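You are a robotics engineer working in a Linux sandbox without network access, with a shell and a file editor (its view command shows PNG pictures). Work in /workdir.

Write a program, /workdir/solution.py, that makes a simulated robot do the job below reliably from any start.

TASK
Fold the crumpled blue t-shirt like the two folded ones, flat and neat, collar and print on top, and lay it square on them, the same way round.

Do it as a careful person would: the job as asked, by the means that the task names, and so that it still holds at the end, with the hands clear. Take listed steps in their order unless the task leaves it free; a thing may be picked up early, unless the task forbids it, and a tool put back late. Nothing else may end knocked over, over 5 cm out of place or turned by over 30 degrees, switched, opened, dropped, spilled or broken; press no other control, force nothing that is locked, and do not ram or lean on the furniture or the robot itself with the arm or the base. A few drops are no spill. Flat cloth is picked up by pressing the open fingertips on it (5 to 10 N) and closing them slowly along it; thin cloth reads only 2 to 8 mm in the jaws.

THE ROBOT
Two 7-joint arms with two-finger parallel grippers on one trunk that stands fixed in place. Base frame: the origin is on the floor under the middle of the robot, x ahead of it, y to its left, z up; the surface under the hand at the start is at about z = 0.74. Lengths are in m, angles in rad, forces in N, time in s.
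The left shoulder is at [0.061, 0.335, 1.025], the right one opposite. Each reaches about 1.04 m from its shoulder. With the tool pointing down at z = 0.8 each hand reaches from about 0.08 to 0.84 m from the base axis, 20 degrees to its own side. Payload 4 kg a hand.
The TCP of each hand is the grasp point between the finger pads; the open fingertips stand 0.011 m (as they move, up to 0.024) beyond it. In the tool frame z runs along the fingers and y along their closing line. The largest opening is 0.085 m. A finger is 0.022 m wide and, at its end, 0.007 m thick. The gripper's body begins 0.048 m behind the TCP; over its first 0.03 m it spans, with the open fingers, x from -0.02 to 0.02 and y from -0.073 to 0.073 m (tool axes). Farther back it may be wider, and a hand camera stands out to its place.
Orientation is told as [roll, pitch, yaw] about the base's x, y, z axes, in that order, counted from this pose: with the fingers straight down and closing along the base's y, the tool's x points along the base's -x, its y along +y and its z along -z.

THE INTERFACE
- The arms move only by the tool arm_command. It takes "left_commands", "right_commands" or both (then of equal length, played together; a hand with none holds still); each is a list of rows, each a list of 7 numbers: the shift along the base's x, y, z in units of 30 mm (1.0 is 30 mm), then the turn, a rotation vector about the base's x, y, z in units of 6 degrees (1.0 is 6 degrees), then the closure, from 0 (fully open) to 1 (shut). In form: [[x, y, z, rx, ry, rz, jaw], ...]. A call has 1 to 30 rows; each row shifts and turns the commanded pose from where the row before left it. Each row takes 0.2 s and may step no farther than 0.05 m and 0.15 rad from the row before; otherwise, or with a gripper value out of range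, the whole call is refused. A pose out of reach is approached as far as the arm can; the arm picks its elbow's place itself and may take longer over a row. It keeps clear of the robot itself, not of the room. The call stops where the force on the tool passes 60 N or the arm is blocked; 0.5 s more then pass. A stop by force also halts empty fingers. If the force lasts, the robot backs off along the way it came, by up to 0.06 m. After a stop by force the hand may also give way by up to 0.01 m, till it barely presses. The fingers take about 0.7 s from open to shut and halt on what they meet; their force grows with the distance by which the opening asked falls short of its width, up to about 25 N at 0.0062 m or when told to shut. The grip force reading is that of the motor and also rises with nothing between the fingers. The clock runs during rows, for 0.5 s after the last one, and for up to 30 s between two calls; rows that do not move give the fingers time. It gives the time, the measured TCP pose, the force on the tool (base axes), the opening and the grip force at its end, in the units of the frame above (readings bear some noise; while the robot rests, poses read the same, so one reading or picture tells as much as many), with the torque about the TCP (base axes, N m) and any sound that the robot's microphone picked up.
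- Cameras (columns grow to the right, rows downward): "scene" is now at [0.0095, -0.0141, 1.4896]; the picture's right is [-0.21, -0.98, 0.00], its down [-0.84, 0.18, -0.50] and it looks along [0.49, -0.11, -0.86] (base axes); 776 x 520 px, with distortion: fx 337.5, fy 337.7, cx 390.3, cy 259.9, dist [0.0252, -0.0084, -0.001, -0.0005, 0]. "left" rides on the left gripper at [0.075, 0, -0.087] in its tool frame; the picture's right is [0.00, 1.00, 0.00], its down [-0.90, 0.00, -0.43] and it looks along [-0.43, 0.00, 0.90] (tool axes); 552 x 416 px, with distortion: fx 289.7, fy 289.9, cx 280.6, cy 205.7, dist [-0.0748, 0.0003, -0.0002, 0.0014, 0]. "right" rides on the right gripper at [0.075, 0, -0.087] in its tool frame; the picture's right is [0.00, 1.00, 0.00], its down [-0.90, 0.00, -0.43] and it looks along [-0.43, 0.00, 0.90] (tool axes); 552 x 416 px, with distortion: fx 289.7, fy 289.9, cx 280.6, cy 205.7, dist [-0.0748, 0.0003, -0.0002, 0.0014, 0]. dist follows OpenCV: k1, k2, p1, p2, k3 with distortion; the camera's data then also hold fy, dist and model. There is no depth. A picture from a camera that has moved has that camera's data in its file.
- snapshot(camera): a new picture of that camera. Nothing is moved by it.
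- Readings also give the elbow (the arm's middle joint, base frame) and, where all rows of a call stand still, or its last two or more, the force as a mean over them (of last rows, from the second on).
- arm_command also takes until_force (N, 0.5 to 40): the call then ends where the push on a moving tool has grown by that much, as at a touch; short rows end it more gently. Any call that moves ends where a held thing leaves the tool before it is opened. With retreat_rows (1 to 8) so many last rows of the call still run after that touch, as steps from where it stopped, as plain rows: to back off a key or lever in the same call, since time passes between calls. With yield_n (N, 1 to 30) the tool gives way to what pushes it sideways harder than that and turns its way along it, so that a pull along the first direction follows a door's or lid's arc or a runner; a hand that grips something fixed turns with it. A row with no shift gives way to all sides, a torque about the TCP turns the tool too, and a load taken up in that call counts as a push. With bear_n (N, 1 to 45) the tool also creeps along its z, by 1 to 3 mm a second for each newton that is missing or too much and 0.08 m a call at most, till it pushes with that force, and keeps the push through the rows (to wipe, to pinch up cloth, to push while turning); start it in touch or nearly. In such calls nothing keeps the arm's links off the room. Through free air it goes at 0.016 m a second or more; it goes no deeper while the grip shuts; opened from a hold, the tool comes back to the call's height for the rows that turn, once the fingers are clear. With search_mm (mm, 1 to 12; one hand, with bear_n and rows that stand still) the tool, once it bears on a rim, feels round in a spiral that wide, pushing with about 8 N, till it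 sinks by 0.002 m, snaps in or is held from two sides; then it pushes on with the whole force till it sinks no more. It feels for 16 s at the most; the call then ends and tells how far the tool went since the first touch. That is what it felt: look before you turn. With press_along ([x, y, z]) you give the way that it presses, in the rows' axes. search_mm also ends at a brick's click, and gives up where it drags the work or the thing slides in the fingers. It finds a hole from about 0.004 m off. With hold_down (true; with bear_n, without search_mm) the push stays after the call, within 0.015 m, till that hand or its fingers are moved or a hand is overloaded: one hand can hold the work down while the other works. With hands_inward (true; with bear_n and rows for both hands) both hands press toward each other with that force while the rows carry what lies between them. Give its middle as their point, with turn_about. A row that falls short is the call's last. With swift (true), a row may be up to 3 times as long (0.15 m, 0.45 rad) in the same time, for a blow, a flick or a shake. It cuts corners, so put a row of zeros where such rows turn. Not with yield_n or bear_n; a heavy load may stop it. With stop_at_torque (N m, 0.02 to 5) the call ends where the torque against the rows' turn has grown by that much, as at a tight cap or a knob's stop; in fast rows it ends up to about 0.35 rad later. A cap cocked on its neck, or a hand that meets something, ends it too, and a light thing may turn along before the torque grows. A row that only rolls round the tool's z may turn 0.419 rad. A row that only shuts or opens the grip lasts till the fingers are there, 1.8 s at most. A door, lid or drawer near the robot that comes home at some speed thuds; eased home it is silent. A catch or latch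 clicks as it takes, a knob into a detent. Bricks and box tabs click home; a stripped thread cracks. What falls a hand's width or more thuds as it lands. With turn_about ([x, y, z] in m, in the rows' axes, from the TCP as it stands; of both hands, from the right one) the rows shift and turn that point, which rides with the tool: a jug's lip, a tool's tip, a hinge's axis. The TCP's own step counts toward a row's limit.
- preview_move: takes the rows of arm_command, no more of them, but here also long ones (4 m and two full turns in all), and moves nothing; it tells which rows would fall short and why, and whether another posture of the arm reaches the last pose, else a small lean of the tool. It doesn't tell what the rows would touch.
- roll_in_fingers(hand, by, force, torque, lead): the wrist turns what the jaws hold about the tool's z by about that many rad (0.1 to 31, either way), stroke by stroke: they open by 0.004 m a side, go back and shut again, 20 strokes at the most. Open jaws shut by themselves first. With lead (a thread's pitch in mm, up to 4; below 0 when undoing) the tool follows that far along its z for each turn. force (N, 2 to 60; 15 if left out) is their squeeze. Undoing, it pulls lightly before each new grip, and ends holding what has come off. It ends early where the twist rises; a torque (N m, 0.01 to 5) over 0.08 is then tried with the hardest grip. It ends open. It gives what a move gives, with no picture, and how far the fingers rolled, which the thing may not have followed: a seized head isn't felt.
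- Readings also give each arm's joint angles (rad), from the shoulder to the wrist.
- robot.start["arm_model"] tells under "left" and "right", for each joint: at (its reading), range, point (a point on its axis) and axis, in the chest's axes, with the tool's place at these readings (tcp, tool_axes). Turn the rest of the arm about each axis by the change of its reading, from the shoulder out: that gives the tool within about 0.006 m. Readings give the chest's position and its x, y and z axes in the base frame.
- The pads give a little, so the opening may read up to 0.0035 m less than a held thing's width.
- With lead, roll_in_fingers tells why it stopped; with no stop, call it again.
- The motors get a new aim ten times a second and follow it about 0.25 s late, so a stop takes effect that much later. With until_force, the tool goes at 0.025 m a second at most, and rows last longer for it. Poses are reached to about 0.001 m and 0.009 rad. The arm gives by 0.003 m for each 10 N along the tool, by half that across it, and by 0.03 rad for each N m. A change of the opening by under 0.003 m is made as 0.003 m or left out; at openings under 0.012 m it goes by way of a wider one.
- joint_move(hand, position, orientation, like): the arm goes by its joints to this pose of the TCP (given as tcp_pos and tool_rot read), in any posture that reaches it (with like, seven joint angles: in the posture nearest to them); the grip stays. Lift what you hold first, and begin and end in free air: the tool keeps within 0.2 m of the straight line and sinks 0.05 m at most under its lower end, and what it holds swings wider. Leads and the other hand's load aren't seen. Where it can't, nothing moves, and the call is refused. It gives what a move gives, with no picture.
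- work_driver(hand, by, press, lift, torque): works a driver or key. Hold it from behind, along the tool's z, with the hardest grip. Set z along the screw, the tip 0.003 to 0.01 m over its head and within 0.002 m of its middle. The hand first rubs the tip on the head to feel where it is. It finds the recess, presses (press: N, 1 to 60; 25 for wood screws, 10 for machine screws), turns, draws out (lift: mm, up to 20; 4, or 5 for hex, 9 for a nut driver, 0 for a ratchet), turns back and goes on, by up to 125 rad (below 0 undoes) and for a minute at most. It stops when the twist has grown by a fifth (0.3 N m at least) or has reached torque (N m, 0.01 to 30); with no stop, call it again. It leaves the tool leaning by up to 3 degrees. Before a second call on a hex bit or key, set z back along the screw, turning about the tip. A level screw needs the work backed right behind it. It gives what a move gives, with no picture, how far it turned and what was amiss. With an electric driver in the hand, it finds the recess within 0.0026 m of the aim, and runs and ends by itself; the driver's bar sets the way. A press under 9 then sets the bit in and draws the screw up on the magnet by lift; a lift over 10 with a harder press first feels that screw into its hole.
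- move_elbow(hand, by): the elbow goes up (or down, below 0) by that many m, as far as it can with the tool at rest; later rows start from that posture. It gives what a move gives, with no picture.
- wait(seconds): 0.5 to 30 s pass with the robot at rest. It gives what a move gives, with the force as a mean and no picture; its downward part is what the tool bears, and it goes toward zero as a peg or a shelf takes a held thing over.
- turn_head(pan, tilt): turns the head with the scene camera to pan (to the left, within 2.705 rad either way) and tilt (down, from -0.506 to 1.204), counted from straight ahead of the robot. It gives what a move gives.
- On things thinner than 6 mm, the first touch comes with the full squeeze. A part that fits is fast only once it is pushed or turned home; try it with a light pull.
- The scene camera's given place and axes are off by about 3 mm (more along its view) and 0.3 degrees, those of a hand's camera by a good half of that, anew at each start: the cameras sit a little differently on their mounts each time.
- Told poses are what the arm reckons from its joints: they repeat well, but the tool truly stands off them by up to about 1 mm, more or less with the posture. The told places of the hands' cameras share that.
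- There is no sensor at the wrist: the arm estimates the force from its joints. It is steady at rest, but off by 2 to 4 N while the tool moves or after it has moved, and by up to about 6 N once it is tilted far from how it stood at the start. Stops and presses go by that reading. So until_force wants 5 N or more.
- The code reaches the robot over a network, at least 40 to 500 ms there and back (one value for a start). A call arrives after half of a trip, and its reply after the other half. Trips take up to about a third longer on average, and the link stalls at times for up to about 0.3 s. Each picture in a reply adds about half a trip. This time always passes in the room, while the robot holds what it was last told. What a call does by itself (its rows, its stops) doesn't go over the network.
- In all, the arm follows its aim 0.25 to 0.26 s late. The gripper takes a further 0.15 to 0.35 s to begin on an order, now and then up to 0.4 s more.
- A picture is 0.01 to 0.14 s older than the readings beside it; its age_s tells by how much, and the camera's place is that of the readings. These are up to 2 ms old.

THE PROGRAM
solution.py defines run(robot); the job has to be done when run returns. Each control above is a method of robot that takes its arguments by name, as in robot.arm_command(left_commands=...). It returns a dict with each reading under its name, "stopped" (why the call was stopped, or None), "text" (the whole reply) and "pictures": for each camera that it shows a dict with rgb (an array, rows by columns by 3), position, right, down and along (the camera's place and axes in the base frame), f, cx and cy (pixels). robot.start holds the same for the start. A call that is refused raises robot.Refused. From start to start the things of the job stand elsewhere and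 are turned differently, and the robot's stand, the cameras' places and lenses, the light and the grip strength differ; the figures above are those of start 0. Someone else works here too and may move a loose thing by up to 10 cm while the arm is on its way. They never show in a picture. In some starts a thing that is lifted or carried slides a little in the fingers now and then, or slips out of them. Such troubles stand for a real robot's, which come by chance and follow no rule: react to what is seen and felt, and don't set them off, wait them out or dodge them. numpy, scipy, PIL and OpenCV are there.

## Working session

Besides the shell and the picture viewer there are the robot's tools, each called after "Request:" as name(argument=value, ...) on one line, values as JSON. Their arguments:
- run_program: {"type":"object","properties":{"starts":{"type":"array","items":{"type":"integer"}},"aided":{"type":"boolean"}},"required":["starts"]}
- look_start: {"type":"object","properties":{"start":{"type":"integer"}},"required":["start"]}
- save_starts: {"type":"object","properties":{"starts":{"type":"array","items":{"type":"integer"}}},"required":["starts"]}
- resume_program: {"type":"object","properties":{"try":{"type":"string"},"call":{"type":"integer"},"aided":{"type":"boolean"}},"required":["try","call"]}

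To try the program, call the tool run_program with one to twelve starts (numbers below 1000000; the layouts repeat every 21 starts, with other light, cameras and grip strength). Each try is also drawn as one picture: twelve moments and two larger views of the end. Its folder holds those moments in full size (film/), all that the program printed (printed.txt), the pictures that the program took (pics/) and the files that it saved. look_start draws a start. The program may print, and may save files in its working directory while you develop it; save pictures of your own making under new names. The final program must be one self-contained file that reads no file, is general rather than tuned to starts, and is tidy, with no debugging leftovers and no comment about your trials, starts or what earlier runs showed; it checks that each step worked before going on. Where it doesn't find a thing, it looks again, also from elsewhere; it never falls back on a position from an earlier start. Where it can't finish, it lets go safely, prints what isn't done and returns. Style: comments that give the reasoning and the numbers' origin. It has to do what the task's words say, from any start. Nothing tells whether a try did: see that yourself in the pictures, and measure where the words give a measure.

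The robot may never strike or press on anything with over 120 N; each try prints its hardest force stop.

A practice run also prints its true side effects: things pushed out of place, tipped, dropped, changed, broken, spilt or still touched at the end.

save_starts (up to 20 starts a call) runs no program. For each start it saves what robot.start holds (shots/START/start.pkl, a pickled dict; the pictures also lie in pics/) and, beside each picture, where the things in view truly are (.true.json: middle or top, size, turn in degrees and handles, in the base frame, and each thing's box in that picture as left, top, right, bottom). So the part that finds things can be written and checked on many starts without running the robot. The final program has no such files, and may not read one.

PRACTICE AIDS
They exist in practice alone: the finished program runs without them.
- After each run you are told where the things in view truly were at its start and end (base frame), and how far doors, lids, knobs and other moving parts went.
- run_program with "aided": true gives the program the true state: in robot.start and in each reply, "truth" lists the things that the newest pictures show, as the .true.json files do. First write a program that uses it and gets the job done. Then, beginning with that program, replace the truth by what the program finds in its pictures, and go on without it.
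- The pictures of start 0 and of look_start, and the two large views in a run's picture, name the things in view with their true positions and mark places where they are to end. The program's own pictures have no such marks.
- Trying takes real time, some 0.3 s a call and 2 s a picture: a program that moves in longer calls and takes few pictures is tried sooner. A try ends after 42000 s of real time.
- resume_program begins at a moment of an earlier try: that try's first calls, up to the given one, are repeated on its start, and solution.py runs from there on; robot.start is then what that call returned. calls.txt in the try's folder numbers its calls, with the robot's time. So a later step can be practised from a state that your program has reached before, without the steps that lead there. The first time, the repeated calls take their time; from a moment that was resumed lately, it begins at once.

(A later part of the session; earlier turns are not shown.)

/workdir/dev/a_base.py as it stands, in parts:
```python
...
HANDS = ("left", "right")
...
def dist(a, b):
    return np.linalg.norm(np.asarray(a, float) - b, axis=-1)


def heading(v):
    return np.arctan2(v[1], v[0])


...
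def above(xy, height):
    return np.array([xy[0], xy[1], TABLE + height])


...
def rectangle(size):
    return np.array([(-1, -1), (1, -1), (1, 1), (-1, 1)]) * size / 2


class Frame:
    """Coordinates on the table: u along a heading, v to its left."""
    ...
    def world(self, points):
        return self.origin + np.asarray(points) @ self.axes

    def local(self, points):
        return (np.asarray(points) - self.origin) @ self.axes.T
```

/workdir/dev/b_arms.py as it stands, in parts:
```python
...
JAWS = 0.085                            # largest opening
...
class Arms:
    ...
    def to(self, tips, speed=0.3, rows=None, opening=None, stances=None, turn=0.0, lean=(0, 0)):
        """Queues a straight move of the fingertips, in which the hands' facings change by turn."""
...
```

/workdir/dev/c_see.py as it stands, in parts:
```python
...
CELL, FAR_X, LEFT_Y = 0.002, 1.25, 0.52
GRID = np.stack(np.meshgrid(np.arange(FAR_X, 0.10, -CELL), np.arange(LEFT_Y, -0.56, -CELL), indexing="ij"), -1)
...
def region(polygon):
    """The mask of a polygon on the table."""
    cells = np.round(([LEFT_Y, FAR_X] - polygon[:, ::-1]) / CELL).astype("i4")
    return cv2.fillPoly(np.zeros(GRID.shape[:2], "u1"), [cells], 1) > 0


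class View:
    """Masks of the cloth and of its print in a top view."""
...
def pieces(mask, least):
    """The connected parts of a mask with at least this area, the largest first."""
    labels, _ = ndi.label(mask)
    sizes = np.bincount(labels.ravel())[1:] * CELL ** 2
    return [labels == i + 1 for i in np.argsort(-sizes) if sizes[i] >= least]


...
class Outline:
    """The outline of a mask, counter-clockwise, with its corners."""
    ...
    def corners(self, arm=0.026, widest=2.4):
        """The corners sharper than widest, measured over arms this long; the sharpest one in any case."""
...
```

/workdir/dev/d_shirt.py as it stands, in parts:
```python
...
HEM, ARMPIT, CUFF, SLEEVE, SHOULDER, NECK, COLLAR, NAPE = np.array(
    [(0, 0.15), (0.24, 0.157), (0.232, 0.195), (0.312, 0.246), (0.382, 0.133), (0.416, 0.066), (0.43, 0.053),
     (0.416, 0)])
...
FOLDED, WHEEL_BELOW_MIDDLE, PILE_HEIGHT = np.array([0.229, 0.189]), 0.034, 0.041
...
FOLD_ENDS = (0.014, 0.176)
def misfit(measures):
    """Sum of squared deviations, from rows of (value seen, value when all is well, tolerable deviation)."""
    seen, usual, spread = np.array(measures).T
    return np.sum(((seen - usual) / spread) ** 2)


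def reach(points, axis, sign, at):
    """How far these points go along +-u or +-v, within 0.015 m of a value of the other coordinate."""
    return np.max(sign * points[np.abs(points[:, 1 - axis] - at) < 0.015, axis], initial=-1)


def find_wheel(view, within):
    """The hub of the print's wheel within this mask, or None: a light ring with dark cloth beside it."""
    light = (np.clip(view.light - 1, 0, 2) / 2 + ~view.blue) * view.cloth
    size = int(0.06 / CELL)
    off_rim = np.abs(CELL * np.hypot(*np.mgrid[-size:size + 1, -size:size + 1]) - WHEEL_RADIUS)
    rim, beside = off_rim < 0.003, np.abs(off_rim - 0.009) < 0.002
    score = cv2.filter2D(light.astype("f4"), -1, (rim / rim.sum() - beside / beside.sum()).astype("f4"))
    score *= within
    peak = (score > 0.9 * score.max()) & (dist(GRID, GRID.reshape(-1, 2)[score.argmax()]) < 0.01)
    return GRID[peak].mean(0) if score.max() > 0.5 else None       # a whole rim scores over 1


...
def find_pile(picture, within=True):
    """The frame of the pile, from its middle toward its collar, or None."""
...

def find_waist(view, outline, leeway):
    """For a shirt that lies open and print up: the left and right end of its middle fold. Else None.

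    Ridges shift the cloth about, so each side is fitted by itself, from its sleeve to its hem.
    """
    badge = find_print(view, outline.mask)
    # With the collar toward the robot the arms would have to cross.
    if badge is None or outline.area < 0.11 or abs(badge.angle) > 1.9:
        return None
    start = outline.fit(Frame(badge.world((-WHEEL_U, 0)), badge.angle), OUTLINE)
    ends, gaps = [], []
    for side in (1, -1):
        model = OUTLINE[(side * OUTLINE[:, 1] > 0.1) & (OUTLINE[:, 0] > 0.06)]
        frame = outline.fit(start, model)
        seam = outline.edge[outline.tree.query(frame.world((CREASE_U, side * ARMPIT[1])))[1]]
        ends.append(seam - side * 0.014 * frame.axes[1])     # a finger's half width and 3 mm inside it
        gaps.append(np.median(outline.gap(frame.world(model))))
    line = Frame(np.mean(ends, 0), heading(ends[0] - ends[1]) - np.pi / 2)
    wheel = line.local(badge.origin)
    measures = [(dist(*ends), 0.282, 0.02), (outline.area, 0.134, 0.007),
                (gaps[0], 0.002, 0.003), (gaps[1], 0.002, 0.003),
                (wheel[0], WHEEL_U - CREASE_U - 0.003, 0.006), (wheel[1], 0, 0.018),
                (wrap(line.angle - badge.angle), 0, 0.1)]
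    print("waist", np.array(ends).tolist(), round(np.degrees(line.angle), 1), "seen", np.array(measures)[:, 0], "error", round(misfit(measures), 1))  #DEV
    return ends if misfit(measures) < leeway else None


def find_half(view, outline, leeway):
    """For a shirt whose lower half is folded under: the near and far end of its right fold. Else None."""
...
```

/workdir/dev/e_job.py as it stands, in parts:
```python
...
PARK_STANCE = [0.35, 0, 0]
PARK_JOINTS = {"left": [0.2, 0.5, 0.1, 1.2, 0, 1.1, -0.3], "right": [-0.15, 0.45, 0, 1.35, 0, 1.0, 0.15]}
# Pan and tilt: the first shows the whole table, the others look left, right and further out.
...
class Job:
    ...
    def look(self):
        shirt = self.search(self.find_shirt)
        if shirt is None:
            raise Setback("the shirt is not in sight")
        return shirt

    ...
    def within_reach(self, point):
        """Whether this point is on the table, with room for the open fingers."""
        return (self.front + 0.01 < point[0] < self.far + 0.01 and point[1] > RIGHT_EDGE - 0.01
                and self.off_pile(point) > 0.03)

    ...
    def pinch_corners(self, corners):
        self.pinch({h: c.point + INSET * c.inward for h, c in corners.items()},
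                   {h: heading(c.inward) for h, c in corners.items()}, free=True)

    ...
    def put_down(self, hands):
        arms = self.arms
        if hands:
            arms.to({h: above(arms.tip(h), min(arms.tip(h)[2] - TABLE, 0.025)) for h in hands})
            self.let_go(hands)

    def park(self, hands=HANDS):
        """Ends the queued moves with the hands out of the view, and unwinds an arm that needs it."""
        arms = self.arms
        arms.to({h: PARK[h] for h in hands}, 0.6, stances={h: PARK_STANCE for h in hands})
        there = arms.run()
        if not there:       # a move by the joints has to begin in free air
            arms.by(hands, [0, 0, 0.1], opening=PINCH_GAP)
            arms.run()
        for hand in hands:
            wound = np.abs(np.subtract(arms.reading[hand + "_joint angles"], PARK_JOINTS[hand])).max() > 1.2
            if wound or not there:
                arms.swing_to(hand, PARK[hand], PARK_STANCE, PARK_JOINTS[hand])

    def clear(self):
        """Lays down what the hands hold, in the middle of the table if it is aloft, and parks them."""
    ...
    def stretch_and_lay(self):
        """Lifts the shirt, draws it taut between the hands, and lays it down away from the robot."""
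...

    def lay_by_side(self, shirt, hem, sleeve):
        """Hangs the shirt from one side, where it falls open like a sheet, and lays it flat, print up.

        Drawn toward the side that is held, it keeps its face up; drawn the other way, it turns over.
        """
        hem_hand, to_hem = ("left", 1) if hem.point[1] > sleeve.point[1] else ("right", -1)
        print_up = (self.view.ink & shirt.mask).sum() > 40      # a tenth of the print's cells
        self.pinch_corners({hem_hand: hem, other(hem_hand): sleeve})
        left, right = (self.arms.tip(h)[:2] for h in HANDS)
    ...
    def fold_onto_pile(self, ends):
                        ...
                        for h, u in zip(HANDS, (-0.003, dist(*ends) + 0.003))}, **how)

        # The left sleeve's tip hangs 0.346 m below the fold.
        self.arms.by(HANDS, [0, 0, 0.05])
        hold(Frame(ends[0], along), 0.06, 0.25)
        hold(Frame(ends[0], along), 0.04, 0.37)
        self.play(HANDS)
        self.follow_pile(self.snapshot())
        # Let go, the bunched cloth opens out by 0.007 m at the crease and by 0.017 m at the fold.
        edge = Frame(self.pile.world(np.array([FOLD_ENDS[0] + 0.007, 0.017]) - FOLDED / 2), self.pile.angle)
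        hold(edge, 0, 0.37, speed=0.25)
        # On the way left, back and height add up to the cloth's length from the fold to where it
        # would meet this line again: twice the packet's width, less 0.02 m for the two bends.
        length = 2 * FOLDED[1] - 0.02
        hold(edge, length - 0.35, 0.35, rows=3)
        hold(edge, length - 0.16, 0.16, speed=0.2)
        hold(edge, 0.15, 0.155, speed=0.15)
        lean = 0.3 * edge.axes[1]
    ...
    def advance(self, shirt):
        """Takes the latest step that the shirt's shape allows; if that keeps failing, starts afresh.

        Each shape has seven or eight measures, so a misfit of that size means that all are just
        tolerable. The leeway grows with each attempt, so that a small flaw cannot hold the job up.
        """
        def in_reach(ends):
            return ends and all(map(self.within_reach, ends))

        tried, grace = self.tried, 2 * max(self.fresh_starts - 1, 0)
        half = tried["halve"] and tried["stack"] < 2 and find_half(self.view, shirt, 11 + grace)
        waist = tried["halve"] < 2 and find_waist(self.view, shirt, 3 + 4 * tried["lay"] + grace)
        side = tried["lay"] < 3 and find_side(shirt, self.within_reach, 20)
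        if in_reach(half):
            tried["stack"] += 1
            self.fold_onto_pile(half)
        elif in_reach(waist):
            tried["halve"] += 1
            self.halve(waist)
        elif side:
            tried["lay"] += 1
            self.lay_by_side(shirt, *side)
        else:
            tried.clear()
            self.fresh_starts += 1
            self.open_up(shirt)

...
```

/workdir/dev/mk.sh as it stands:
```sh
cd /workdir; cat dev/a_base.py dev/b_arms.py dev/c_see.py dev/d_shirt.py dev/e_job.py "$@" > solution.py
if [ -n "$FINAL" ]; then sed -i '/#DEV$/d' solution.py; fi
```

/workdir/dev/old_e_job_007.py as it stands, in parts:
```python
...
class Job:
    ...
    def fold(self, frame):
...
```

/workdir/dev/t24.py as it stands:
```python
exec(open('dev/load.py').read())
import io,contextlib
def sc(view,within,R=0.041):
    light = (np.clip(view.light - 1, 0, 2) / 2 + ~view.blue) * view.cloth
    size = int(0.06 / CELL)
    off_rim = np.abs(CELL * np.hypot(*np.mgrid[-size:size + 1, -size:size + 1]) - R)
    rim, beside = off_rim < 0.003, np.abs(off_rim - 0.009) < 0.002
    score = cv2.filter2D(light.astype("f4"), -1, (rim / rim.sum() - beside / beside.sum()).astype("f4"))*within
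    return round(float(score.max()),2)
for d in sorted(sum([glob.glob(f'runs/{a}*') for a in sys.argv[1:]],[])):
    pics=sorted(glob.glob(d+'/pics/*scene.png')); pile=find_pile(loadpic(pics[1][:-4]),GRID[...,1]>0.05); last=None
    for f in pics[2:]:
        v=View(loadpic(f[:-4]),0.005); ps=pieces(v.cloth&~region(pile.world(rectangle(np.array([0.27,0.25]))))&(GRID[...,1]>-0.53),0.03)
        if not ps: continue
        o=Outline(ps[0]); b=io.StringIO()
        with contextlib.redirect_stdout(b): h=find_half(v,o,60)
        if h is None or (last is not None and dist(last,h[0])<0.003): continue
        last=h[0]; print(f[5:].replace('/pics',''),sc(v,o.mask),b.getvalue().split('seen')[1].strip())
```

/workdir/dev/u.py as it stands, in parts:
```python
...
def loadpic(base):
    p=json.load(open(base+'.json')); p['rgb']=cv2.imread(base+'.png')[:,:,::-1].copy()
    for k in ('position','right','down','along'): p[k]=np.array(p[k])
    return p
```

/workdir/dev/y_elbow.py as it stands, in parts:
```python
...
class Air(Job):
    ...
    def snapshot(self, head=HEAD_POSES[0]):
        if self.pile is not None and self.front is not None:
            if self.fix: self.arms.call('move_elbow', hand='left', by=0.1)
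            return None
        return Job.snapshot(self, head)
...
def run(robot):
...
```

View /workdir/dev/m.jpg

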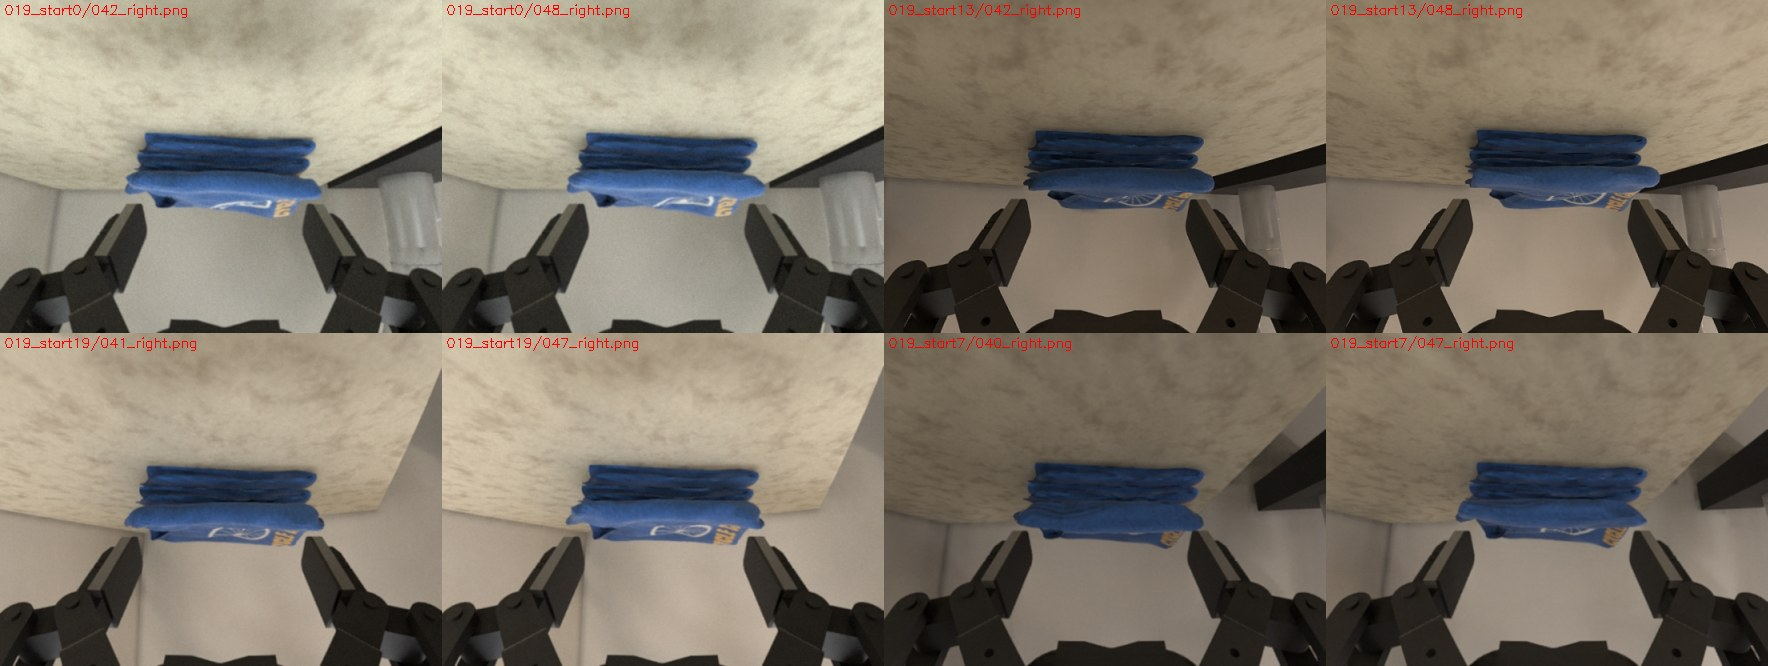

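```bash
cd /workdir && python3 - <<'EOF'
def sub(f,a,b):
    s=open(f).read(); assert s.count(a)==1,(f,a,s.count(a)); open(f,'w').write(s.replace(a,b))
J='dev/e_job.py'; D='dev/d_shirt.py'
sub(J,'''PARK_JOINTS = {"left": [0.2, 0.5, 0.1, 1.2, 0, 1.1, -0.3], "right": [-0.15, 0.45, 0, 1.35, 0, 1.0, 0.15]}''',
'''PARK_JOINTS = {"left": [0.4, 0.55, 0, 1.15, 0.15, 1.15, -0.45], "right": [-0.15, 0.45, 0, 1.35, -0.05, 1.0, 0.15]}''')
sub(J,'''        """Ends the queued moves with the hands out of the view, and unwinds an arm that needs it."""''',
'''        """Ends the queued moves with the hands out of the view and the elbows straight up.

        Along a path an elbow creeps sideways, toward the wall or the other arm, and stays there.
        """''')
sub(J,'''            wound = np.abs(np.subtract(arms.reading[hand + "_joint angles"], PARK_JOINTS[hand])).max() > 1.2
            if wound or not there:''','''            if not there or dist(arms.reading[hand + "_joint angles"], PARK_JOINTS[hand]) > 0.2:''')
sub(J,'''        # Let go, the bunched cloth opens out by 0.007 m at the crease and by 0.017 m at the fold.
        edge = Frame(self.pile.world(np.array([FOLD_ENDS[0] + 0.007, 0.017]) - FOLDED / 2), self.pile.angle)''',
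'''        # Let go, the bunched cloth opens out by 0.013 m at the crease and by 0.017 m at the fold.
        edge = Frame(self.pile.world(np.array([FOLD_ENDS[0] + 0.013, 0.017]) - FOLDED / 2), self.pile.angle)''')
sub(J,'''    def lay_by_side(self, shirt, hem, sleeve):''','''    def lay_by_hem(self, corners):
        """Hangs the shirt upside down, so that a collar that is folded over falls open."""
        self.pinch_corners(dict(zip(HANDS, corners)))
        self.stretch_and_lay()
        self.put_down(HANDS)
        self.park()

    def lay_by_side(self, shirt, hem, sleeve):''')
sub(J,'''find_half(self.view, shirt, 11 + grace)''','''find_half(self.view, shirt, 9 + grace)''')
sub(J,'''        side = tried["lay"] < 3 and''','''        hem = not tried["hem"] and find_hem(shirt, self.within_reach)
        side = tried["lay"] < 3 and''')
sub(J,'''        elif side:''','''        elif hem:
            tried["hem"] += 1
            self.lay_by_hem(hem)
        elif side:''')
sub(D,'''def find_waist(''','''def find_hem(outline, within_reach):
    """For a shirt that faces the robot with its hem but is not fully open: the hem's left and right corner."""
    if not 0.075 < outline.area < 0.125:
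        return None
    for left, right in itertools.permutations([c for c in outline.corners() if within_reach(c.point)], 2):
        width, edge = dist(left.point, right.point), (right.index - left.index) % len(outline.edge) * CELL
        if misfit([(width, 2 * HEM[1] - 0.01, 0.02), (edge, width, 0.012),
                   (heading(left.point - right.point), np.pi / 2, 0.15),
                   (left.angle, 1.7, 0.25), (right.angle, 1.7, 0.25)]) < 7:
            return left, right
    return None


def find_waist(''')
EOF
sed -i "s/^P,K=.*/P,K=1,0/" dev/fake.py
cat > dev/t31.py <<'EOF'
"""find_hem and wheel scores on saved pictures"""
exec(open('dev/t24.py').read().split('for d in')[0])
for d in sorted(sum([glob.glob(f'runs/{a}*') for a in sys.argv[1:]],[])):
    pics=sorted(glob.glob(d+'/pics/*scene.png')); pile=find_pile(loadpic(pics[1][:-4]),GRID[...,1]>0.05); out=[]
    for f in pics[2:]:
        v=View(loadpic(f[:-4]),0.005); ps=pieces(v.cloth&~region(pile.world(rectangle(np.array([0.27,0.25]))))&(GRID[...,1]>-0.53),0.03)
        if not ps: continue
        o=Outline(ps[0]); h=find_hem(o,lambda p:True)
        out.append(f"{f[-13:-10]}:{o.area:.3f}/{sc(v,o.mask)}"+(' HEM' if h else ''))
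    print(d,*out)
EOF
python3 dev/t31.py 021 019 018 017; sh dev/mk.sh; python3 dev/fake2.py 0 1 4 5 7 8 2>&1 | cut -c1-220
```

```text
runs/017_start18 010:0.062/0.41 017:0.096/0.58 019:0.093/0.61 025:0.136/0.99 031:0.077/1.2 040:0.077/1.21 049:0.077/1.2 053:0.044/0.37 059:0.135/0.66 061:0.132/1.0 067:0.115/0.09 069:0.110/0.09 074:0.125/0.58 079:0.078/1.3
runs/017_start19 010:0.060/0.22 017:0.090/0.22 019:0.086/0.39 025:0.133/0.76 031:0.076/1.26 040:0.076/1.26 049:0.076/1.26 053:0.057/0.34 059:0.084/0.24 061:0.088/0.2 067:0.138/1.24 072:0.077/1.3
runs/017_start5 010:0.057/0.07 017:0.084/0.18 019:0.085/0.54 025:0.122/0.77 031:0.078/0.78 040:0.078/0.78 049:0.078/0.78 053:0.062/0.29 059:0.119/0.61 HEM 061:0.114/0.34 HEM 067:0.134/1.05 073:0.074/1.32
runs/017_start9 010:0.063/0.33 017:0.095/0.23 019:0.090/0.3 025:0.129/1.05 031:0.075/1.25 040:0.075/1.24 049:0.075/1.25 053:0.055/0.32 060:0.101/0.18 062:0.094/0.21 068:0.137/0.88 073:0.077/1.13
runs/018_start18 010:0.058/0.28 017:0.097/0.61 019:0.092/0.54 025:0.134/0.84 031:0.075/1.17 035:0.066/0.17
runs/018_start19 010:0.058/0.23 017:0.099/0.54 019:0.092/0.46 HEM 025:0.130/0.66 031:0.074/1.14 035:0.074/0.14 037:0.105/0.12
runs/018_start5 010:0.058/0.09 017:0.090/0.22 019:0.082/0.28 025:0.132/0.66 031:0.077/0.57 039:0.088/0.08 041:0.046/0.17
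runs/018_start9 010:0.054/0.09 017:0.095/0.51 019:0.089/0.34 025:0.129/1.0 031:0.075/1.27 035:0.080/0.24
runs/019_start0 010:0.047/0.17 017:0.093/0.61 019:0.088/0.63 025:0.132/1.16 031:0.078/0.75 035:0.075/0.14
runs/019_start13 010:0.056/0.33 017:0.094/0.2 019:0.089/0.3 025:0.128/1.05 031:0.074/1.17 035:0.051/0.12
runs/019_start19 010:0.058/0.22 017:0.090/0.5 019:0.087/0.53 025:0.133/0.53 031:0.079/1.26 035:0.084/0.19
runs/019_start7 010:0.052/0.22 017:0.096/0.53 019:0.091/0.62 025:0.137/0.86 031:0.077/1.25 035:0.087/0.15
runs/021_start1 010:0.033/0.1 017:0.057/0.18 024:0.091/0.49 026:0.086/0.39 032:0.140/1.09 038:0.076/0.92 042:0.075/0.18 050:0.031/0.41 056:0.045/0.07 058:0.047/0.05 064:0.039/0.65 066:0.037/0.69 074:0.045/0.33 079:0.056/0.14 085:0.103/0.11 087:0.099/0.12 093:0.111/0.1 HEM 095:0.106/0.13 HEM 101:0.117/0.12 107:0.131/0.86 113:0.077/1.45 116:0.091/0.1
runs/021_start2 010:0.033/0.14 014:0.057/0.27 021:0.099/0.63 023:0.091/0.44 029:0.135/0.7 035:0.078/1.36 039:0.059/0.14
runs/021_start4 010:0.033/0.11 014:0.059/0.17 021:0.094/0.62 023:0.088/0.55 029:0.128/0.71 035:0.076/1.13 039:0.077/0.29 063:0.047/0.24 069:0.095/0.83 071:0.092/0.79 078:0.132/0.9 083:0.075/0.78 086:0.075/0.78 090:0.086/0.22 109:0.047/0.36 114:0.075/0.2 116:0.073/0.21 120:0.050/0.23 125:0.073/0.29 127:0.070/0.23 132:0.073/0.29 134:0.070/0.23 140:0.098/0.4 143:0.097/0.38 146:0.062/0.37 151:0.110/0.19 HEM 153:0.107/0.14 HEM 161:0.104/0.16 165:0.101/0.15 170:0.119/0.14 173:0.064/0.1 178:0.088/0.18 180:0.082/0.17 185:0.116/0.14 187:0.119/0.12 193:0.107/0.23 HEM 197:0.109/0.24 201:0.105/0.26 205:0.098/0.28 208:0.060/0.12 213:0.085/0.14 215:0.077/0.12 220:0.101/0.13 HEM 222:0.087/0.13 HEM 226:0.045/0.06 231:0.103/1.29 233:0.096/1.16 236:0.034/0.13 239:0.047/0.23 244:0.086/0.35 246:0.078/0.32 251:0.097/0.3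 HEM 253:0.094/0.16 HEM 257:0.132/0.15 261:0.128/0.83 267:0.068/1.39 270:0.079/0.13
runs/021_start6 010:0.033/0.1 016:0.062/0.3 023:0.085/0.24 HEM 025:0.085/0.5 HEM 031:0.135/0.74 037:0.076/1.28 041:0.072/0.14
0 side -1 pile [0.44 0.21] 0
side lay -1.0 ink 99 span 0.3006659275674582
q [-0.15  0.45 -0.01  1.34 -0.05  1.    0.17]
   half [ 0.45 -0.05]
    ['call', 'fold_onto_pile'] clear 0.05 ['left limit 0.91', 'right limit 0.85', 'right limit 0.86']
q [ 0.4   0.54 -0.    1.13  0.15  1.15 -0.45]
q [-0.15  0.45 -0.01  1.34 -0.05  1.    0.17]
0 side 1 pile [0.44 0.21] 0
side lay -1.0 ink 99 span 0.30066592756745814
    ['call', 'park'] clear 0.117 ['right limit 0.87', 'right limit 0.88']
q [-0.15  0.45 -0.01  1.34 -0.05  1.    0.17]
1 side -1 pile [0.53 0.23] -10
side lay -1.0 ink 99 span 0.3006659275674582
q [-0.15  0.45 -0.01  1.34 -0.05  1.    0.17]
   half [ 0.45 -0.05]
    ['call', 'fold_onto_pile'] clear 0.049 ['left limit 0.88', 'left limit 0.89', 'left limit 0.90']
q [ 0.4   0.54 -0.    1.13  0.15  1.15 -0.45]
q [-0.15  0.45 -0.01  1.34 -0.05  1.    0.17]
1 side 1 pile [0.53 0.23] -10
side lay -1.0 ink 99 span 0.30066592756745814
    ['call', 'park'] clear 0.117 ['right limit 0.87', 'right limit 0.88']
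q [-0.15  0.45 -0.01  1.34 -0.05  1.    0.17]
4 side -1 pile [0.71 0.19] -19
side lay -1.0 ink 99 span 0.3006659275674582
q [-0.15  0.45 -0.01  1.34 -0.05  1.    0.17]
   half [ 0.5 -0.1]
4 side 1 pile [0.71 0.19] -19
side lay -1.0 ink 99 span 0.30066592756745814
q [ 0.4   0.54 -0.    1.13  0.15  1.15 -0.45]
q [-0.15  0.45 -0.01  1.34 -0.05  1.    0.17]
5 side -1 pile [0.68 0.25] 7
side lay -1.0 ink 99 span 0.30067125762003943
q [-0.15  0.45 -0.01  1.34 -0.05  1.    0.17]
   half [ 0.61 -0.04]
q [ 0.4   0.54 -0.    1.13  0.15  1.15 -0.45]
5 side 1 pile [0.68 0.25] 7
side lay -1.0 ink 99 span 0.3006753236530411
    ['call', 'park'] clear 0.152 ['left elbow y 0.33', 'left elbow y 0.34']
7 side -1 pile [0.48 0.25] -9
side lay -1.0 ink 99 span 0.3006659275674582
q [-0.15  0.45 -0.01  1.34 -0.05  1.    0.17]
   half [ 0.45 -0.04]
    ['call', 'fold_onto_pile'] clear 0.048 ['left limit 0.91', 'left limit 0.92', 'left limit 0.93']
q [ 0.4   0.54 -0.    1.13  0.15  1.15 -0.45]
q [-0.15  0.45 -0.01  1.34 -0.05  1.    0.17]
7 side 1 pile [0.48 0.25] -9
side lay -1.0 ink 99 span 0.30066592756745814
    ['call', 'halve'] clear 0.118 ['right limit 0.87', 'right limit 0.88', 'right limit 0.90']
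    ['call', 'park'] clear 0.118 ['right limit 0.90', 'right limit 0.92', 'right limit 0.93']
8 side -1 pile [0.63 0.23] -19
side lay -1.0 ink 99 span 0.3006659275674582
q [-0.15  0.45 -0.01  1.34 -0.05  1.    0.17]
   half [ 0.45 -0.06]
    ['call', 'fold_onto_pile'] clear 0.049 ['left limit 0.85', 'left limit 0.86', 'left limit 0.87']
q [ 0.4   0.54 -0.    1.13  0.15  1.15 -0.45]
8 side 1 pile [0.63 0.23] -19
side lay -1.0 ink 99 span 0.30066592756745814
    ['call', 'halve'] clear 0.118 ['right limit 0.85', 'right limit 0.87', 'right limit 0.89']
    ['call', 'park'] clear 0.118 ['right limit 0.89', 'right limit 0.90', 'right limit 0.92']
```

```bash
cd /workdir && python3 - <<'EOF'
def sub(f,a,b):
    s=open(f).read(); assert s.count(a)==1,(f,a,s.count(a)); open(f,'w').write(s.replace(a,b))
D='dev/d_shirt.py'
s=open(D).read(); a=s.index('def find_hem'); b=s.index('def find_waist')
s=s[:a]+'''def find_hem(outline, within_reach):
    """For a shirt that faces the robot with its hem but is not fully open: the hem's left and right corner."""
    if not 0.075 < outline.area < 0.125:
        return None
    for left, right in itertools.permutations([c for c in outline.corners() if within_reach(c.point)], 2):
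        hem = Frame((left.point + right.point) / 2, heading(left.point - right.point) - np.pi / 2)
        cloth = hem.local(outline.points)
        sides = [(reach(cloth, 1, sign, u), HEM[1], 0.012) for sign in (1, -1) for u in (0.04, 0.15)]
        measures = [(hem.angle, 0, 0.15), (reach(cloth, 0, -1, 0), 0, 0.015),
                    (dist(left.point, right.point), 0.29, 0.02)] + sides
        if misfit(measures) < 40: print("hem", np.array(measures)[:, 0], "error", round(misfit(measures), 1))  #DEV
        if misfit(measures) < 7:
            return left, right
    return None


'''+s[b:]
open(D,'w').write(s)
sub(D,"if score.max() > 0.5 else None       # a whole rim scores over 1","if score.max() > 0.35 else None      # a flat rim scores over 1, a rumpled one 0.5")
EOF
python3 dev/t31.py 021 019 018 017 | sed -E 's/ [0-9]+:[0-9.]+\/[0-9.]+( |$)/ /g; s/ [0-9]+:[0-9.]+\/[0-9.]+ ([^H])/ \1/g' | cut -c1-150
```

```text
runs/017_start18 025:0.136/0.99 053:0.044/0.37 069:0.110/0.09 079:0.078/1.3
runs/017_start19 025:0.133/0.76 053:0.057/0.34 072:0.077/1.3
hem [0.1278 0.0079 0.3077 0.1544 0.1547 0.1605 0.1666] error 4.7
hem [0.1327 0.009  0.3079 0.1571 0.1527 0.1592 0.1645] error 4.4
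runs/017_start5 025:0.122/0.77 053:0.062/0.29 HEM HEM 073:0.074/1.32
runs/017_start9 025:0.129/1.05 053:0.055/0.32 073:0.077/1.13
runs/018_start18 025:0.134/0.84 035:0.066/0.17
runs/018_start19 025:0.130/0.66 035:0.074/0.14 
runs/018_start5 025:0.132/0.66 039:0.088/0.08 
runs/018_start9 025:0.129/1.0 035:0.080/0.24
runs/019_start0 025:0.132/1.16 035:0.075/0.14
runs/019_start13 025:0.128/1.05 035:0.051/0.12
runs/019_start19 025:0.133/0.53 035:0.084/0.19
runs/019_start7 025:0.137/0.86 035:0.087/0.15
hem [-0.0477  0.0021  0.2787  0.1484  0.1637  0.1552  0.1512] error 2.0
hem [-0.0732  0.004   0.283   0.147   0.155   0.1579  0.1523] error 1.1
runs/021_start1 026:0.086/0.39 050:0.031/0.41 066:0.037/0.69 087:0.099/0.12 HEM HEM 116:0.091/0.1
runs/021_start2 023:0.091/0.44 035:0.078/1.36 
hem [0.0693 0.0112 0.3063 0.1576 0.1587 0.1536 0.1571] error 2.8
hem [0.0784 0.0129 0.308  0.1577 0.1574 0.1534 0.156 ] error 2.9
hem [-0.0324  0.0033  0.3067  0.1461  0.1477  0.16    0.163 ] error 2.8
hem [0.4118 0.0338 0.3127 0.1503 0.1116 0.1923 0.1622] error 37.6
hem [0.1705 0.0061 0.3003 0.1523 0.1475 0.1587 0.1654] error 4.0
hem [0.0235 0.0112 0.3086 0.1533 0.1367 0.1611 0.162 ] error 4.6
hem [0.175  0.0169 0.2979 0.1522 0.1402 0.1514 0.1642] error 4.9
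hem [0.1155 0.0213 0.3003 0.1512 0.1366 0.1523 0.1586] error 4.7
runs/021_start4 023:0.088/0.55 063:0.047/0.24 083:0.075/0.78 114:0.075/0.2 127:0.070/0.23 143:0.097/0.38 151:0.110/0.19 HEM HEM 173:0.064/0.1 187:0.11
runs/021_start6 025:0.085/0.5 037:0.076/1.28 
```

```bash
cd /workdir && cat > dev/y_hooks.py <<'EOF'

_halve, _neat = Job.halve, Job.lies_neatly
def mode(self): return 'flap' if self.pile.origin[0] > MODE_X else 'off'
def halve(self, ends):
    if mode(self) == 'flap' and not hasattr(self, 'hooked'):
        self.hooked = True; print('HOOK flap')
        line = Frame(np.mean(ends, 0), heading(ends[0] - ends[1]) - np.pi / 2); shirt = self.look()
        cs = shirt.corners(0.016, 2.6)
        pick = [min(cs, key=lambda c: dist(c.point, line.world((0.035, s * 0.2)))) for s in (1, -1)]
        pick.sort(key=lambda c: -heading(c.point))
        self.pinch_corners(dict(zip(HANDS, pick))); self.stretch_and_lay(); self.put_down(HANDS); self.park(); self.tried.clear()
        return
    return _halve(self, ends)
def neat(self):
    ok = _neat(self)
    if mode(self) == 'off' and not hasattr(self, 'hooked'):
        self.hooked = True; print('HOOK off'); return False
    if ok:
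        arms = self.arms
        arms.to({"right": above(self.pile.world((0, -0.2)), 0.09)}, 0.6, opening=JAWS, stances={"right": np.r_[0.85 * self.pile.axes[1], self.pile.angle - np.pi / 2]})
        arms.run(); self.robot.snapshot(camera="right"); self.park(["right"])
    return ok
Job.halve, Job.lies_neatly = halve, neat
EOF
python3 - <<'EOF'
import json
for k in range(20):
    T=json.load(open(f'/workdir/shots/{k}/pics/000_scene.true.json'))['things']; t=max([t for t in T if 'folded' in t['name']],key=lambda t:t['centre'][2]); print(k,t['centre'][:2],t['yaw']+90,end=' | ')
EOF
```

```text
0 [0.44, 0.208] 0.0 | 1 [0.529, 0.222] -10.0 | 2 [0.528, 0.2] -3.0 | 3 [0.495, 0.255] 4.0 | 4 [0.715, 0.195] -19.0 | 5 [0.685, 0.242] 8.0 | 6 [0.516, 0.215] -24.0 | 7 [0.474, 0.246] -9.0 | 8 [0.634, 0.236] -19.0 | 9 [0.442, 0.222] 15.0 | 10 [0.514, 0.225] 31.0 | 11 [0.471, 0.179] 7.0 | 12 [0.491, 0.255] 3.0 | 13 [0.569, 0.189] 21.0 | 14 [0.589, 0.249] -8.0 | 15 [0.523, 0.208] -6.0 | 16 [0.688, 0.196] -24.0 | 17 [0.524, 0.228] 23.0 | 18 [0.398, 0.209] 26.0 | 19 [0.626, 0.205] -28.0 | 
```

```bash
cd /workdir && echo "MODE_X = 0.485" >> dev/y_hooks.py && sh dev/mk.sh dev/y_hooks.py dev/z_debug.py && P=runs/021_start2/pics; timeout 100 python3 dev/fake.py 2 $P/006_scene.png $P/008_left.png $P/010_scene.png $P/014_scene.png $P/021_scene.png $P/023_scene.png $P/029_scene.png $P/029_scene.png runs/021_start4/pics/153_scene.png $P/029_scene.png $P/035_scene.png $P/039_scene.png $P/043_scene.png $P/045_left.png 2>&1 | grep -vE '^     [lr] |^#|^ *$' | cut -c1-200
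```

```text
q [-0.151  0.453 -0.008  1.342 -0.054  1.     0.166]
q [ 0.404  0.541 -0.003  1.134  0.151  1.148 -0.446]
pile [0.526 0.2  ] -3.8738238773124385 front 0.29399999999999915 close (array([0.529, 0.201]), np.float64(-3.6588513620765712))
pile now (array([0.529, 0.201]), np.float64(-3.7813212625737713))
     WARN right limit 0.87
     WARN right limit 0.88
     WARN left limit 0.86
     WARN right limit 0.88
span 0.525
pile now (array([0.529, 0.201]), np.float64(-3.703048607179303))
side lay -1.0 ink 193 span 0.2832713358664978
pile now (array([0.529, 0.201]), np.float64(-3.746211568239325))
waist [[0.6677645798916231, -0.14277857167931407], [0.3917338406292592, -0.2105860530610521]] -76.2 seen [ 0.284  0.135  0.002  0.003  0.078 -0.005  0.026] error 0.3
HOOK flap
     WARN left limit 0.87
     WARN right limit 0.93
     WARN left limit 0.88
     WARN right limit 0.93
span 0.525
     WARN left limit 0.86
     WARN right limit 0.90
pile now (array([0.715, 0.195]), np.float64(-18.99249065055667))
hem [0.075 0.012 0.308 0.157 0.157 0.154 0.157] error 2.8
     WARN left limit 0.86
     WARN right elbow x 0.04
     WARN left limit 0.86
     WARN right elbow x 0.04
span 0.525
     WARN right elbow x 0.07
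q [-0.151  0.453 -0.008  1.342 -0.054  1.     0.166]
pile now None
waist [[0.6677645798916231, -0.14277857167931407], [0.3917338406292592, -0.2105860530610521]] -76.2 seen [ 0.284  0.135  0.002  0.003  0.078 -0.005  0.026] error 0.3
q [-0.151  0.453 -0.008  1.342 -0.054  1.     0.166]
pile now None
half [ 0.431 -0.062] -36.3 seen [ 0.081  0.004  0.226 -0.011  0.001  0.094  0.174  0.16 ] error 2.3 area 0.0779
     WARN right limit 0.87
pile now None
pile now None
     WARN right limit 0.87
     WARN left limit 0.86
     WARN right limit 0.86
     WARN left limit 0.86
     WARN right limit 0.86
span 0.525
     WARN left elbow y 0.33 limit 0.86
     WARN left limit 0.86
span 0.525
     WARN left elbow y 0.33 limit 0.86
     WARN left limit 0.86
span 0.525
pile now None
q [ 0.404  0.541 -0.003  1.134  0.151  1.148 -0.446]
q [-0.151  0.453 -0.008  1.342 -0.054  1.     0.166]
     WARN right limit 0.87
     WARN left limit 0.86
     WARN right limit 0.86
     WARN left limit 0.86
     WARN right limit 0.86
span 0.525
     WARN left limit 0.86
     WARN left limit 0.86
span 0.525
     WARN left limit 0.86
     WARN left limit 0.86
span 0.525
pile now None
q [-0.151  0.453 -0.008  1.342 -0.054  1.     0.166]
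     WARN right limit 0.87
     WARN left limit 0.86
     WARN right limit 0.86
     WARN left limit 0.86
     WARN right limit 0.86
span 0.525
     WARN left limit 0.86
     WARN left limit 0.86
span 0.525
     WARN left limit 0.86
     WARN left limit 0.86
span 0.525
pile now None
q [-0.151  0.453 -0.008  1.342 -0.054  1.     0.166]
     WARN right limit 0.87
     WARN left limit 0.86
     WARN right limit 0.86
     WARN left limit 0.86
     WARN right limit 0.86
span 0.525
     WARN left limit 0.86
     WARN left limit 0.86
span 0.525
     WARN left limit 0.86
     WARN left limit 0.86
span 0.525
pile now None
q [-0.151  0.453 -0.008  1.342 -0.054  1.     0.166]
     WARN right limit 0.87
     WARN left limit 0.86
     WARN right limit 0.86
     WARN left limit 0.86
     WARN right limit 0.86
span 0.525
     WARN left limit 0.86
     WARN left limit 0.86
span 0.525
     WARN left limit 0.86
     WARN left limit 0.86
span 0.525
pile now None
q [-0.151  0.453 -0.008  1.342 -0.054  1.     0.166]
     WARN right limit 0.87
     WARN left limit 0.86
     WARN right limit 0.86
     WARN left limit 0.86
     WARN right limit 0.86
span 0.525
     WARN left limit 0.86
     WARN left limit 0.86
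span 0.525
     WARN left limit 0.86
     WARN left limit 0.86
span 0.525
pile now None
q [ 0.404  0.541 -0.003  1.134  0.151  1.148 -0.446]
q [-0.151  0.453 -0.008  1.342 -0.054  1.     0.166]
     WARN right limit 0.87
     WARN left limit 0.86
     WARN right limit 0.86
     WARN left limit 0.86
     WARN right limit 0.86
span 0.525
     WARN left limit 0.86
     WARN left limit 0.86
span 0.525
     WARN left limit 0.86
     WARN left limit 0.86
span 0.525
pile now None
q [-0.151  0.453 -0.008  1.342 -0.054  1.     0.166]
     WARN right limit 0.87
     WARN left limit 0.86
     WARN right limit 0.86
     WARN left limit 0.86
     WARN right limit 0.86
span 0.525
     WARN left limit 0.86
     WARN left limit 0.86
span 0.525
     WARN left limit 0.86
     WARN left limit 0.86
span 0.525
pile now None
q [-0.151  0.453 -0.008  1.342 -0.054  1.     0.166]
     WARN right limit 0.87
     WARN left limit 0.86
     WARN right limit 0.86
     WARN left limit 0.86
     WARN right limit 0.86
span 0.525
     WARN left limit 0.86
     WARN left limit 0.86
span 0.525
     WARN left limit 0.86
     WARN left limit 0.86
span 0.525
pile now None
q [-0.151  0.453 -0.008  1.342 -0.054  1.     0.166]
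     WARN right limit 0.87
     WARN left limit 0.86
     WARN right limit 0.86
     WARN left limit 0.86
     WARN right limit 0.86
span 0.525
     WARN left limit 0.86
     WARN left limit 0.86
span 0.525
     WARN left limit 0.86
     WARN left limit 0.86
span 0.525
pile now None
q [-0.151  0.453 -0.008  1.342 -0.054  1.     0.166]
     WARN right limit 0.87
     WARN left limit 0.86
     WARN right limit 0.86
     WARN left limit 0.86
     WARN right limit 0.86
span 0.525
     WARN left limit 0.86
     WARN left limit 0.86
span 0.525
     WARN left limit 0.86
     WARN left limit 0.86
span 0.525
pile now None
q [ 0.404  0.541 -0.003  1.134  0.151  1.148 -0.446]
q [-0.151  0.453 -0.008  1.342 -0.054  1.     0.166]
     WARN right limit 0.87
     WARN left limit 0.86
     WARN right limit 0.86
     WARN left limit 0.86
     WARN right limit 0.86
span 0.525
     WARN left limit 0.86
     WARN left limit 0.86
span 0.525
     WARN left limit 0.86
     WARN left limit 0.86
span 0.525
pile now None
q [-0.151  0.453 -0.008  1.342 -0.054  1.     0.166]
     WARN right limit 0.87
     WARN left limit 0.86
     WARN right limit 0.86
     WARN left limit 0.86
     WARN right limit 0.86
span 0.525
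     WARN left limit 0.86
     WARN left limit 0.86
span 0.525
     WARN left limit 0.86
     WARN left limit 0.86
span 0.525
pile now None
q [-0.151  0.453 -0.008  1.342 -0.054  1.     0.166]
     WARN right limit 0.87
     WARN left limit 0.86
     WARN right limit 0.86
     WARN left limit 0.86
     WARN right limit 0.86
span 0.525
     WARN left limit 0.86
     WARN left limit 0.86
span 0.525
     WARN left limit 0.86
     WARN left limit 0.86
span 0.525
pile now None
q [-0.151  0.453 -0.008  1.342 -0.054  1.     0.166]
     WARN right limit 0.87
     WARN left limit 0.86
     WARN right limit 0.86
     WARN left limit 0.86
     WARN right limit 0.86
span 0.525
     WARN left limit 0.86
     WARN left limit 0.86
span 0.525
     WARN left limit 0.86
     WARN left limit 0.86
span 0.525
pile now None
q [-0.151  0.453 -0.008  1.342 -0.054  1.     0.166]
     WARN right limit 0.87
     WARN left limit 0.86
     WARN right limit 0.86
     WARN left limit 0.86
     WARN right limit 0.86
span 0.525
     WARN left limit 0.86
     WARN left limit 0.86
span 0.525
     WARN left limit 0.86
     WARN left limit 0.86
span 0.525
pile now None
q [ 0.404  0.541 -0.003  1.134  0.151  1.148 -0.446]
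q [-0.151  0.453 -0.008  1.342 -0.054  1.     0.166]
     WARN right limit 0.87
     WARN left limit 0.86
     WARN right limit 0.86
     WARN left limit 0.86
     WARN right limit 0.86
span 0.525
     WARN left limit 0.86
     WARN left limit 0.86
span 0.525
     WARN left limit 0.86
     WARN left limit 0.86
span 0.525
pile now None
q [-0.151  0.453 -0.008  1.342 -0.054  1.     0.166]
     WARN right limit 0.87
     WARN left limit 0.86
     WARN right limit 0.86
     WARN left limit 0.86
     WARN right limit 0.86
span 0.525
     WARN left limit 0.86
     WARN left limit 0.86
span 0.525
     WARN left limit 0.86
     WARN left limit 0.86
span 0.525
pile now None
q [-0.151  0.453 -0.008  1.342 -0.054  1.     0.166]
     WARN right limit 0.87
     WARN left limit 0.86
     WARN right limit 0.86
     WARN left limit 0.86
     WARN right limit 0.86
span 0.525
     WARN left limit 0.86
     WARN left limit 0.86
span 0.525
     WARN left limit 0.86
     WARN left limit 0.86
span 0.525
pile now None
q [-0.151  0.453 -0.008  1.342 -0.054  1.     0.166]
     WARN right limit 0.87
     WARN left limit 0.86
     WARN right limit 0.86
     WARN left limit 0.86
     WARN right limit 0.86
span 0.525
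     WARN left limit 0.86
     WARN left limit 0.86
span 0.525
     WARN left limit 0.86
     WARN left limit 0.86
span 0.525
pile now None
q [-0.151  0.453 -0.008  1.342 -0.054  1.     0.166]
     WARN right limit 0.87
     WARN left limit 0.86
     WARN right limit 0.86
     WARN left limit 0.86
     WARN right limit 0.86
span 0.525
     WARN left limit 0.86
     WARN left limit 0.86
span 0.525
     WARN left limit 0.86
     WARN left limit 0.86
span 0.525
pile now None
q [ 0.404  0.541 -0.003  1.134  0.151  1.148 -0.446]
q [-0.151  0.453 -0.008  1.342 -0.054  1.     0.166]
     WARN right limit 0.87
     WARN left limit 0.86
     WARN right limit 0.86
     WARN left limit 0.86
     WARN right limit 0.86
span 0.525
     WARN left limit 0.86
     WARN left limit 0.86
span 0.525
     WARN left limit 0.86
     WARN left limit 0.86
span 0.525
```

Request:
run_program(starts=[7,11,3,10], aided=true)

```text
start 7: the program ran to its end; ended at 375 s after 119 calls; force stops 0; side effects: none; picture: runs/023_start7/film.png
truly, at the start (base frame, m): blue t-shirt middle [0.517, -0.096, 0.765], its own corners (two of the hem, then the upper outer ends) [[0.452, -0.078, 0.742], [0.508, -0.119, 0.767], [0.518, -0.012, 0.741], [0.474, -0.164, 0.741]], the middle of its top edge [0.605, -0.046, 0.741], 21% lying open; folded blue t-shirt middle [0.474, 0.246, 0.771], turned -99.0 degrees; folded blue t-shirt middle [0.471, 0.232, 0.75], turned -102.0 degrees
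truly, at the end (base frame, m): blue t-shirt middle [0.482, 0.252, 0.793], its own corners (two of the hem, then the upper outer ends) [[0.543, 0.296, 0.787], [0.558, 0.208, 0.788], [0.527, 0.277, 0.791], [0.482, 0.242, 0.785]], the middle of its top edge [0.589, 0.226, 0.783], 30% lying open; folded blue t-shirt middle [0.474, 0.246, 0.771], turned -99.0 degrees; folded blue t-shirt middle [0.471, 0.232, 0.75], turned -102.0 degrees

start 11: the program ran to its end; ended at 860 s after 260 calls; force stops 0; side effects: none; picture: runs/023_start11/film.png
truly, at the start (base frame, m): blue t-shirt middle [0.453, -0.076, 0.765], its own corners (two of the hem, then the upper outer ends) [[0.386, -0.065, 0.742], [0.447, -0.1, 0.767], [0.445, 0.007, 0.741], [0.418, -0.148, 0.741]], the middle of its top edge [0.535, -0.017, 0.741], 21% lying open; folded blue t-shirt middle [0.471, 0.179, 0.771], turned -83.0 degrees; folded blue t-shirt middle [0.473, 0.174, 0.75], turned -86.0 degrees
truly, at the end (base frame, m): blue t-shirt middle [0.47, 0.181, 0.796], its own corners (two of the hem, then the upper outer ends) [[0.525, 0.218, 0.787], [0.548, 0.133, 0.792], [0.479, 0.204, 0.794], [0.514, 0.15, 0.782]], the middle of its top edge [0.591, 0.188, 0.778], 29% lying open; folded blue t-shirt middle [0.471, 0.179, 0.771], turned -83.0 degrees; folded blue t-shirt middle [0.473, 0.175, 0.75], turned -86.0 degrees

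start 3: the program ran to its end; ended at 613 s after 178 calls; force stops 0; side effects: none; picture: runs/023_start3/film.png
truly, at the start (base frame, m): blue t-shirt middle [0.5, -0.101, 0.765], its own corners (two of the hem, then the upper outer ends) [[0.438, -0.127, 0.742], [0.508, -0.124, 0.767], [0.449, -0.035, 0.741], [0.509, -0.18, 0.741]], the middle of its top edge [0.538, -0.007, 0.741], 20% lying open; folded blue t-shirt middle [0.495, 0.255, 0.771], turned -86.0 degrees; folded blue t-shirt middle [0.497, 0.249, 0.75], turned -88.0 degrees
truly, at the end (base frame, m): blue t-shirt middle [0.489, 0.256, 0.797], its own corners (two of the hem, then the upper outer ends) [[0.556, 0.24, 0.783], [0.587, 0.227, 0.783], [0.516, 0.272, 0.791], [0.527, 0.222, 0.783]], the middle of its top edge [0.604, 0.262, 0.783], 28% lying open; folded blue t-shirt middle [0.496, 0.255, 0.771], turned -86.0 degrees; folded blue t-shirt middle [0.497, 0.249, 0.75], turned -88.0 degrees

start 10: the program ran to its end; ended at 489 s after 141 calls; force stops 0; side effects: none; picture: runs/023_start10/film.png
truly, at the start (base frame, m): blue t-shirt middle [0.421, -0.102, 0.765], its own corners (two of the hem, then the upper outer ends) [[0.354, -0.093, 0.742], [0.416, -0.127, 0.767], [0.411, -0.019, 0.741], [0.388, -0.175, 0.741]], the middle of its top edge [0.502, -0.041, 0.741], 21% lying open; folded blue t-shirt middle [0.514, 0.225, 0.771], turned -59.0 degrees; folded blue t-shirt middle [0.516, 0.214, 0.75], turned -62.0 degrees
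truly, at the end (base frame, m): blue t-shirt middle [0.52, 0.234, 0.795], its own corners (two of the hem, then the upper outer ends) [[0.59, 0.293, 0.785], [0.615, 0.239, 0.783], [0.531, 0.255, 0.799], [0.56, 0.229, 0.783]], the middle of its top edge [0.624, 0.287, 0.783], 29% lying open; folded blue t-shirt middle [0.514, 0.225, 0.771], turned -59.0 degrees; folded blue t-shirt middle [0.516, 0.214, 0.75], turned -62.0 degrees
```

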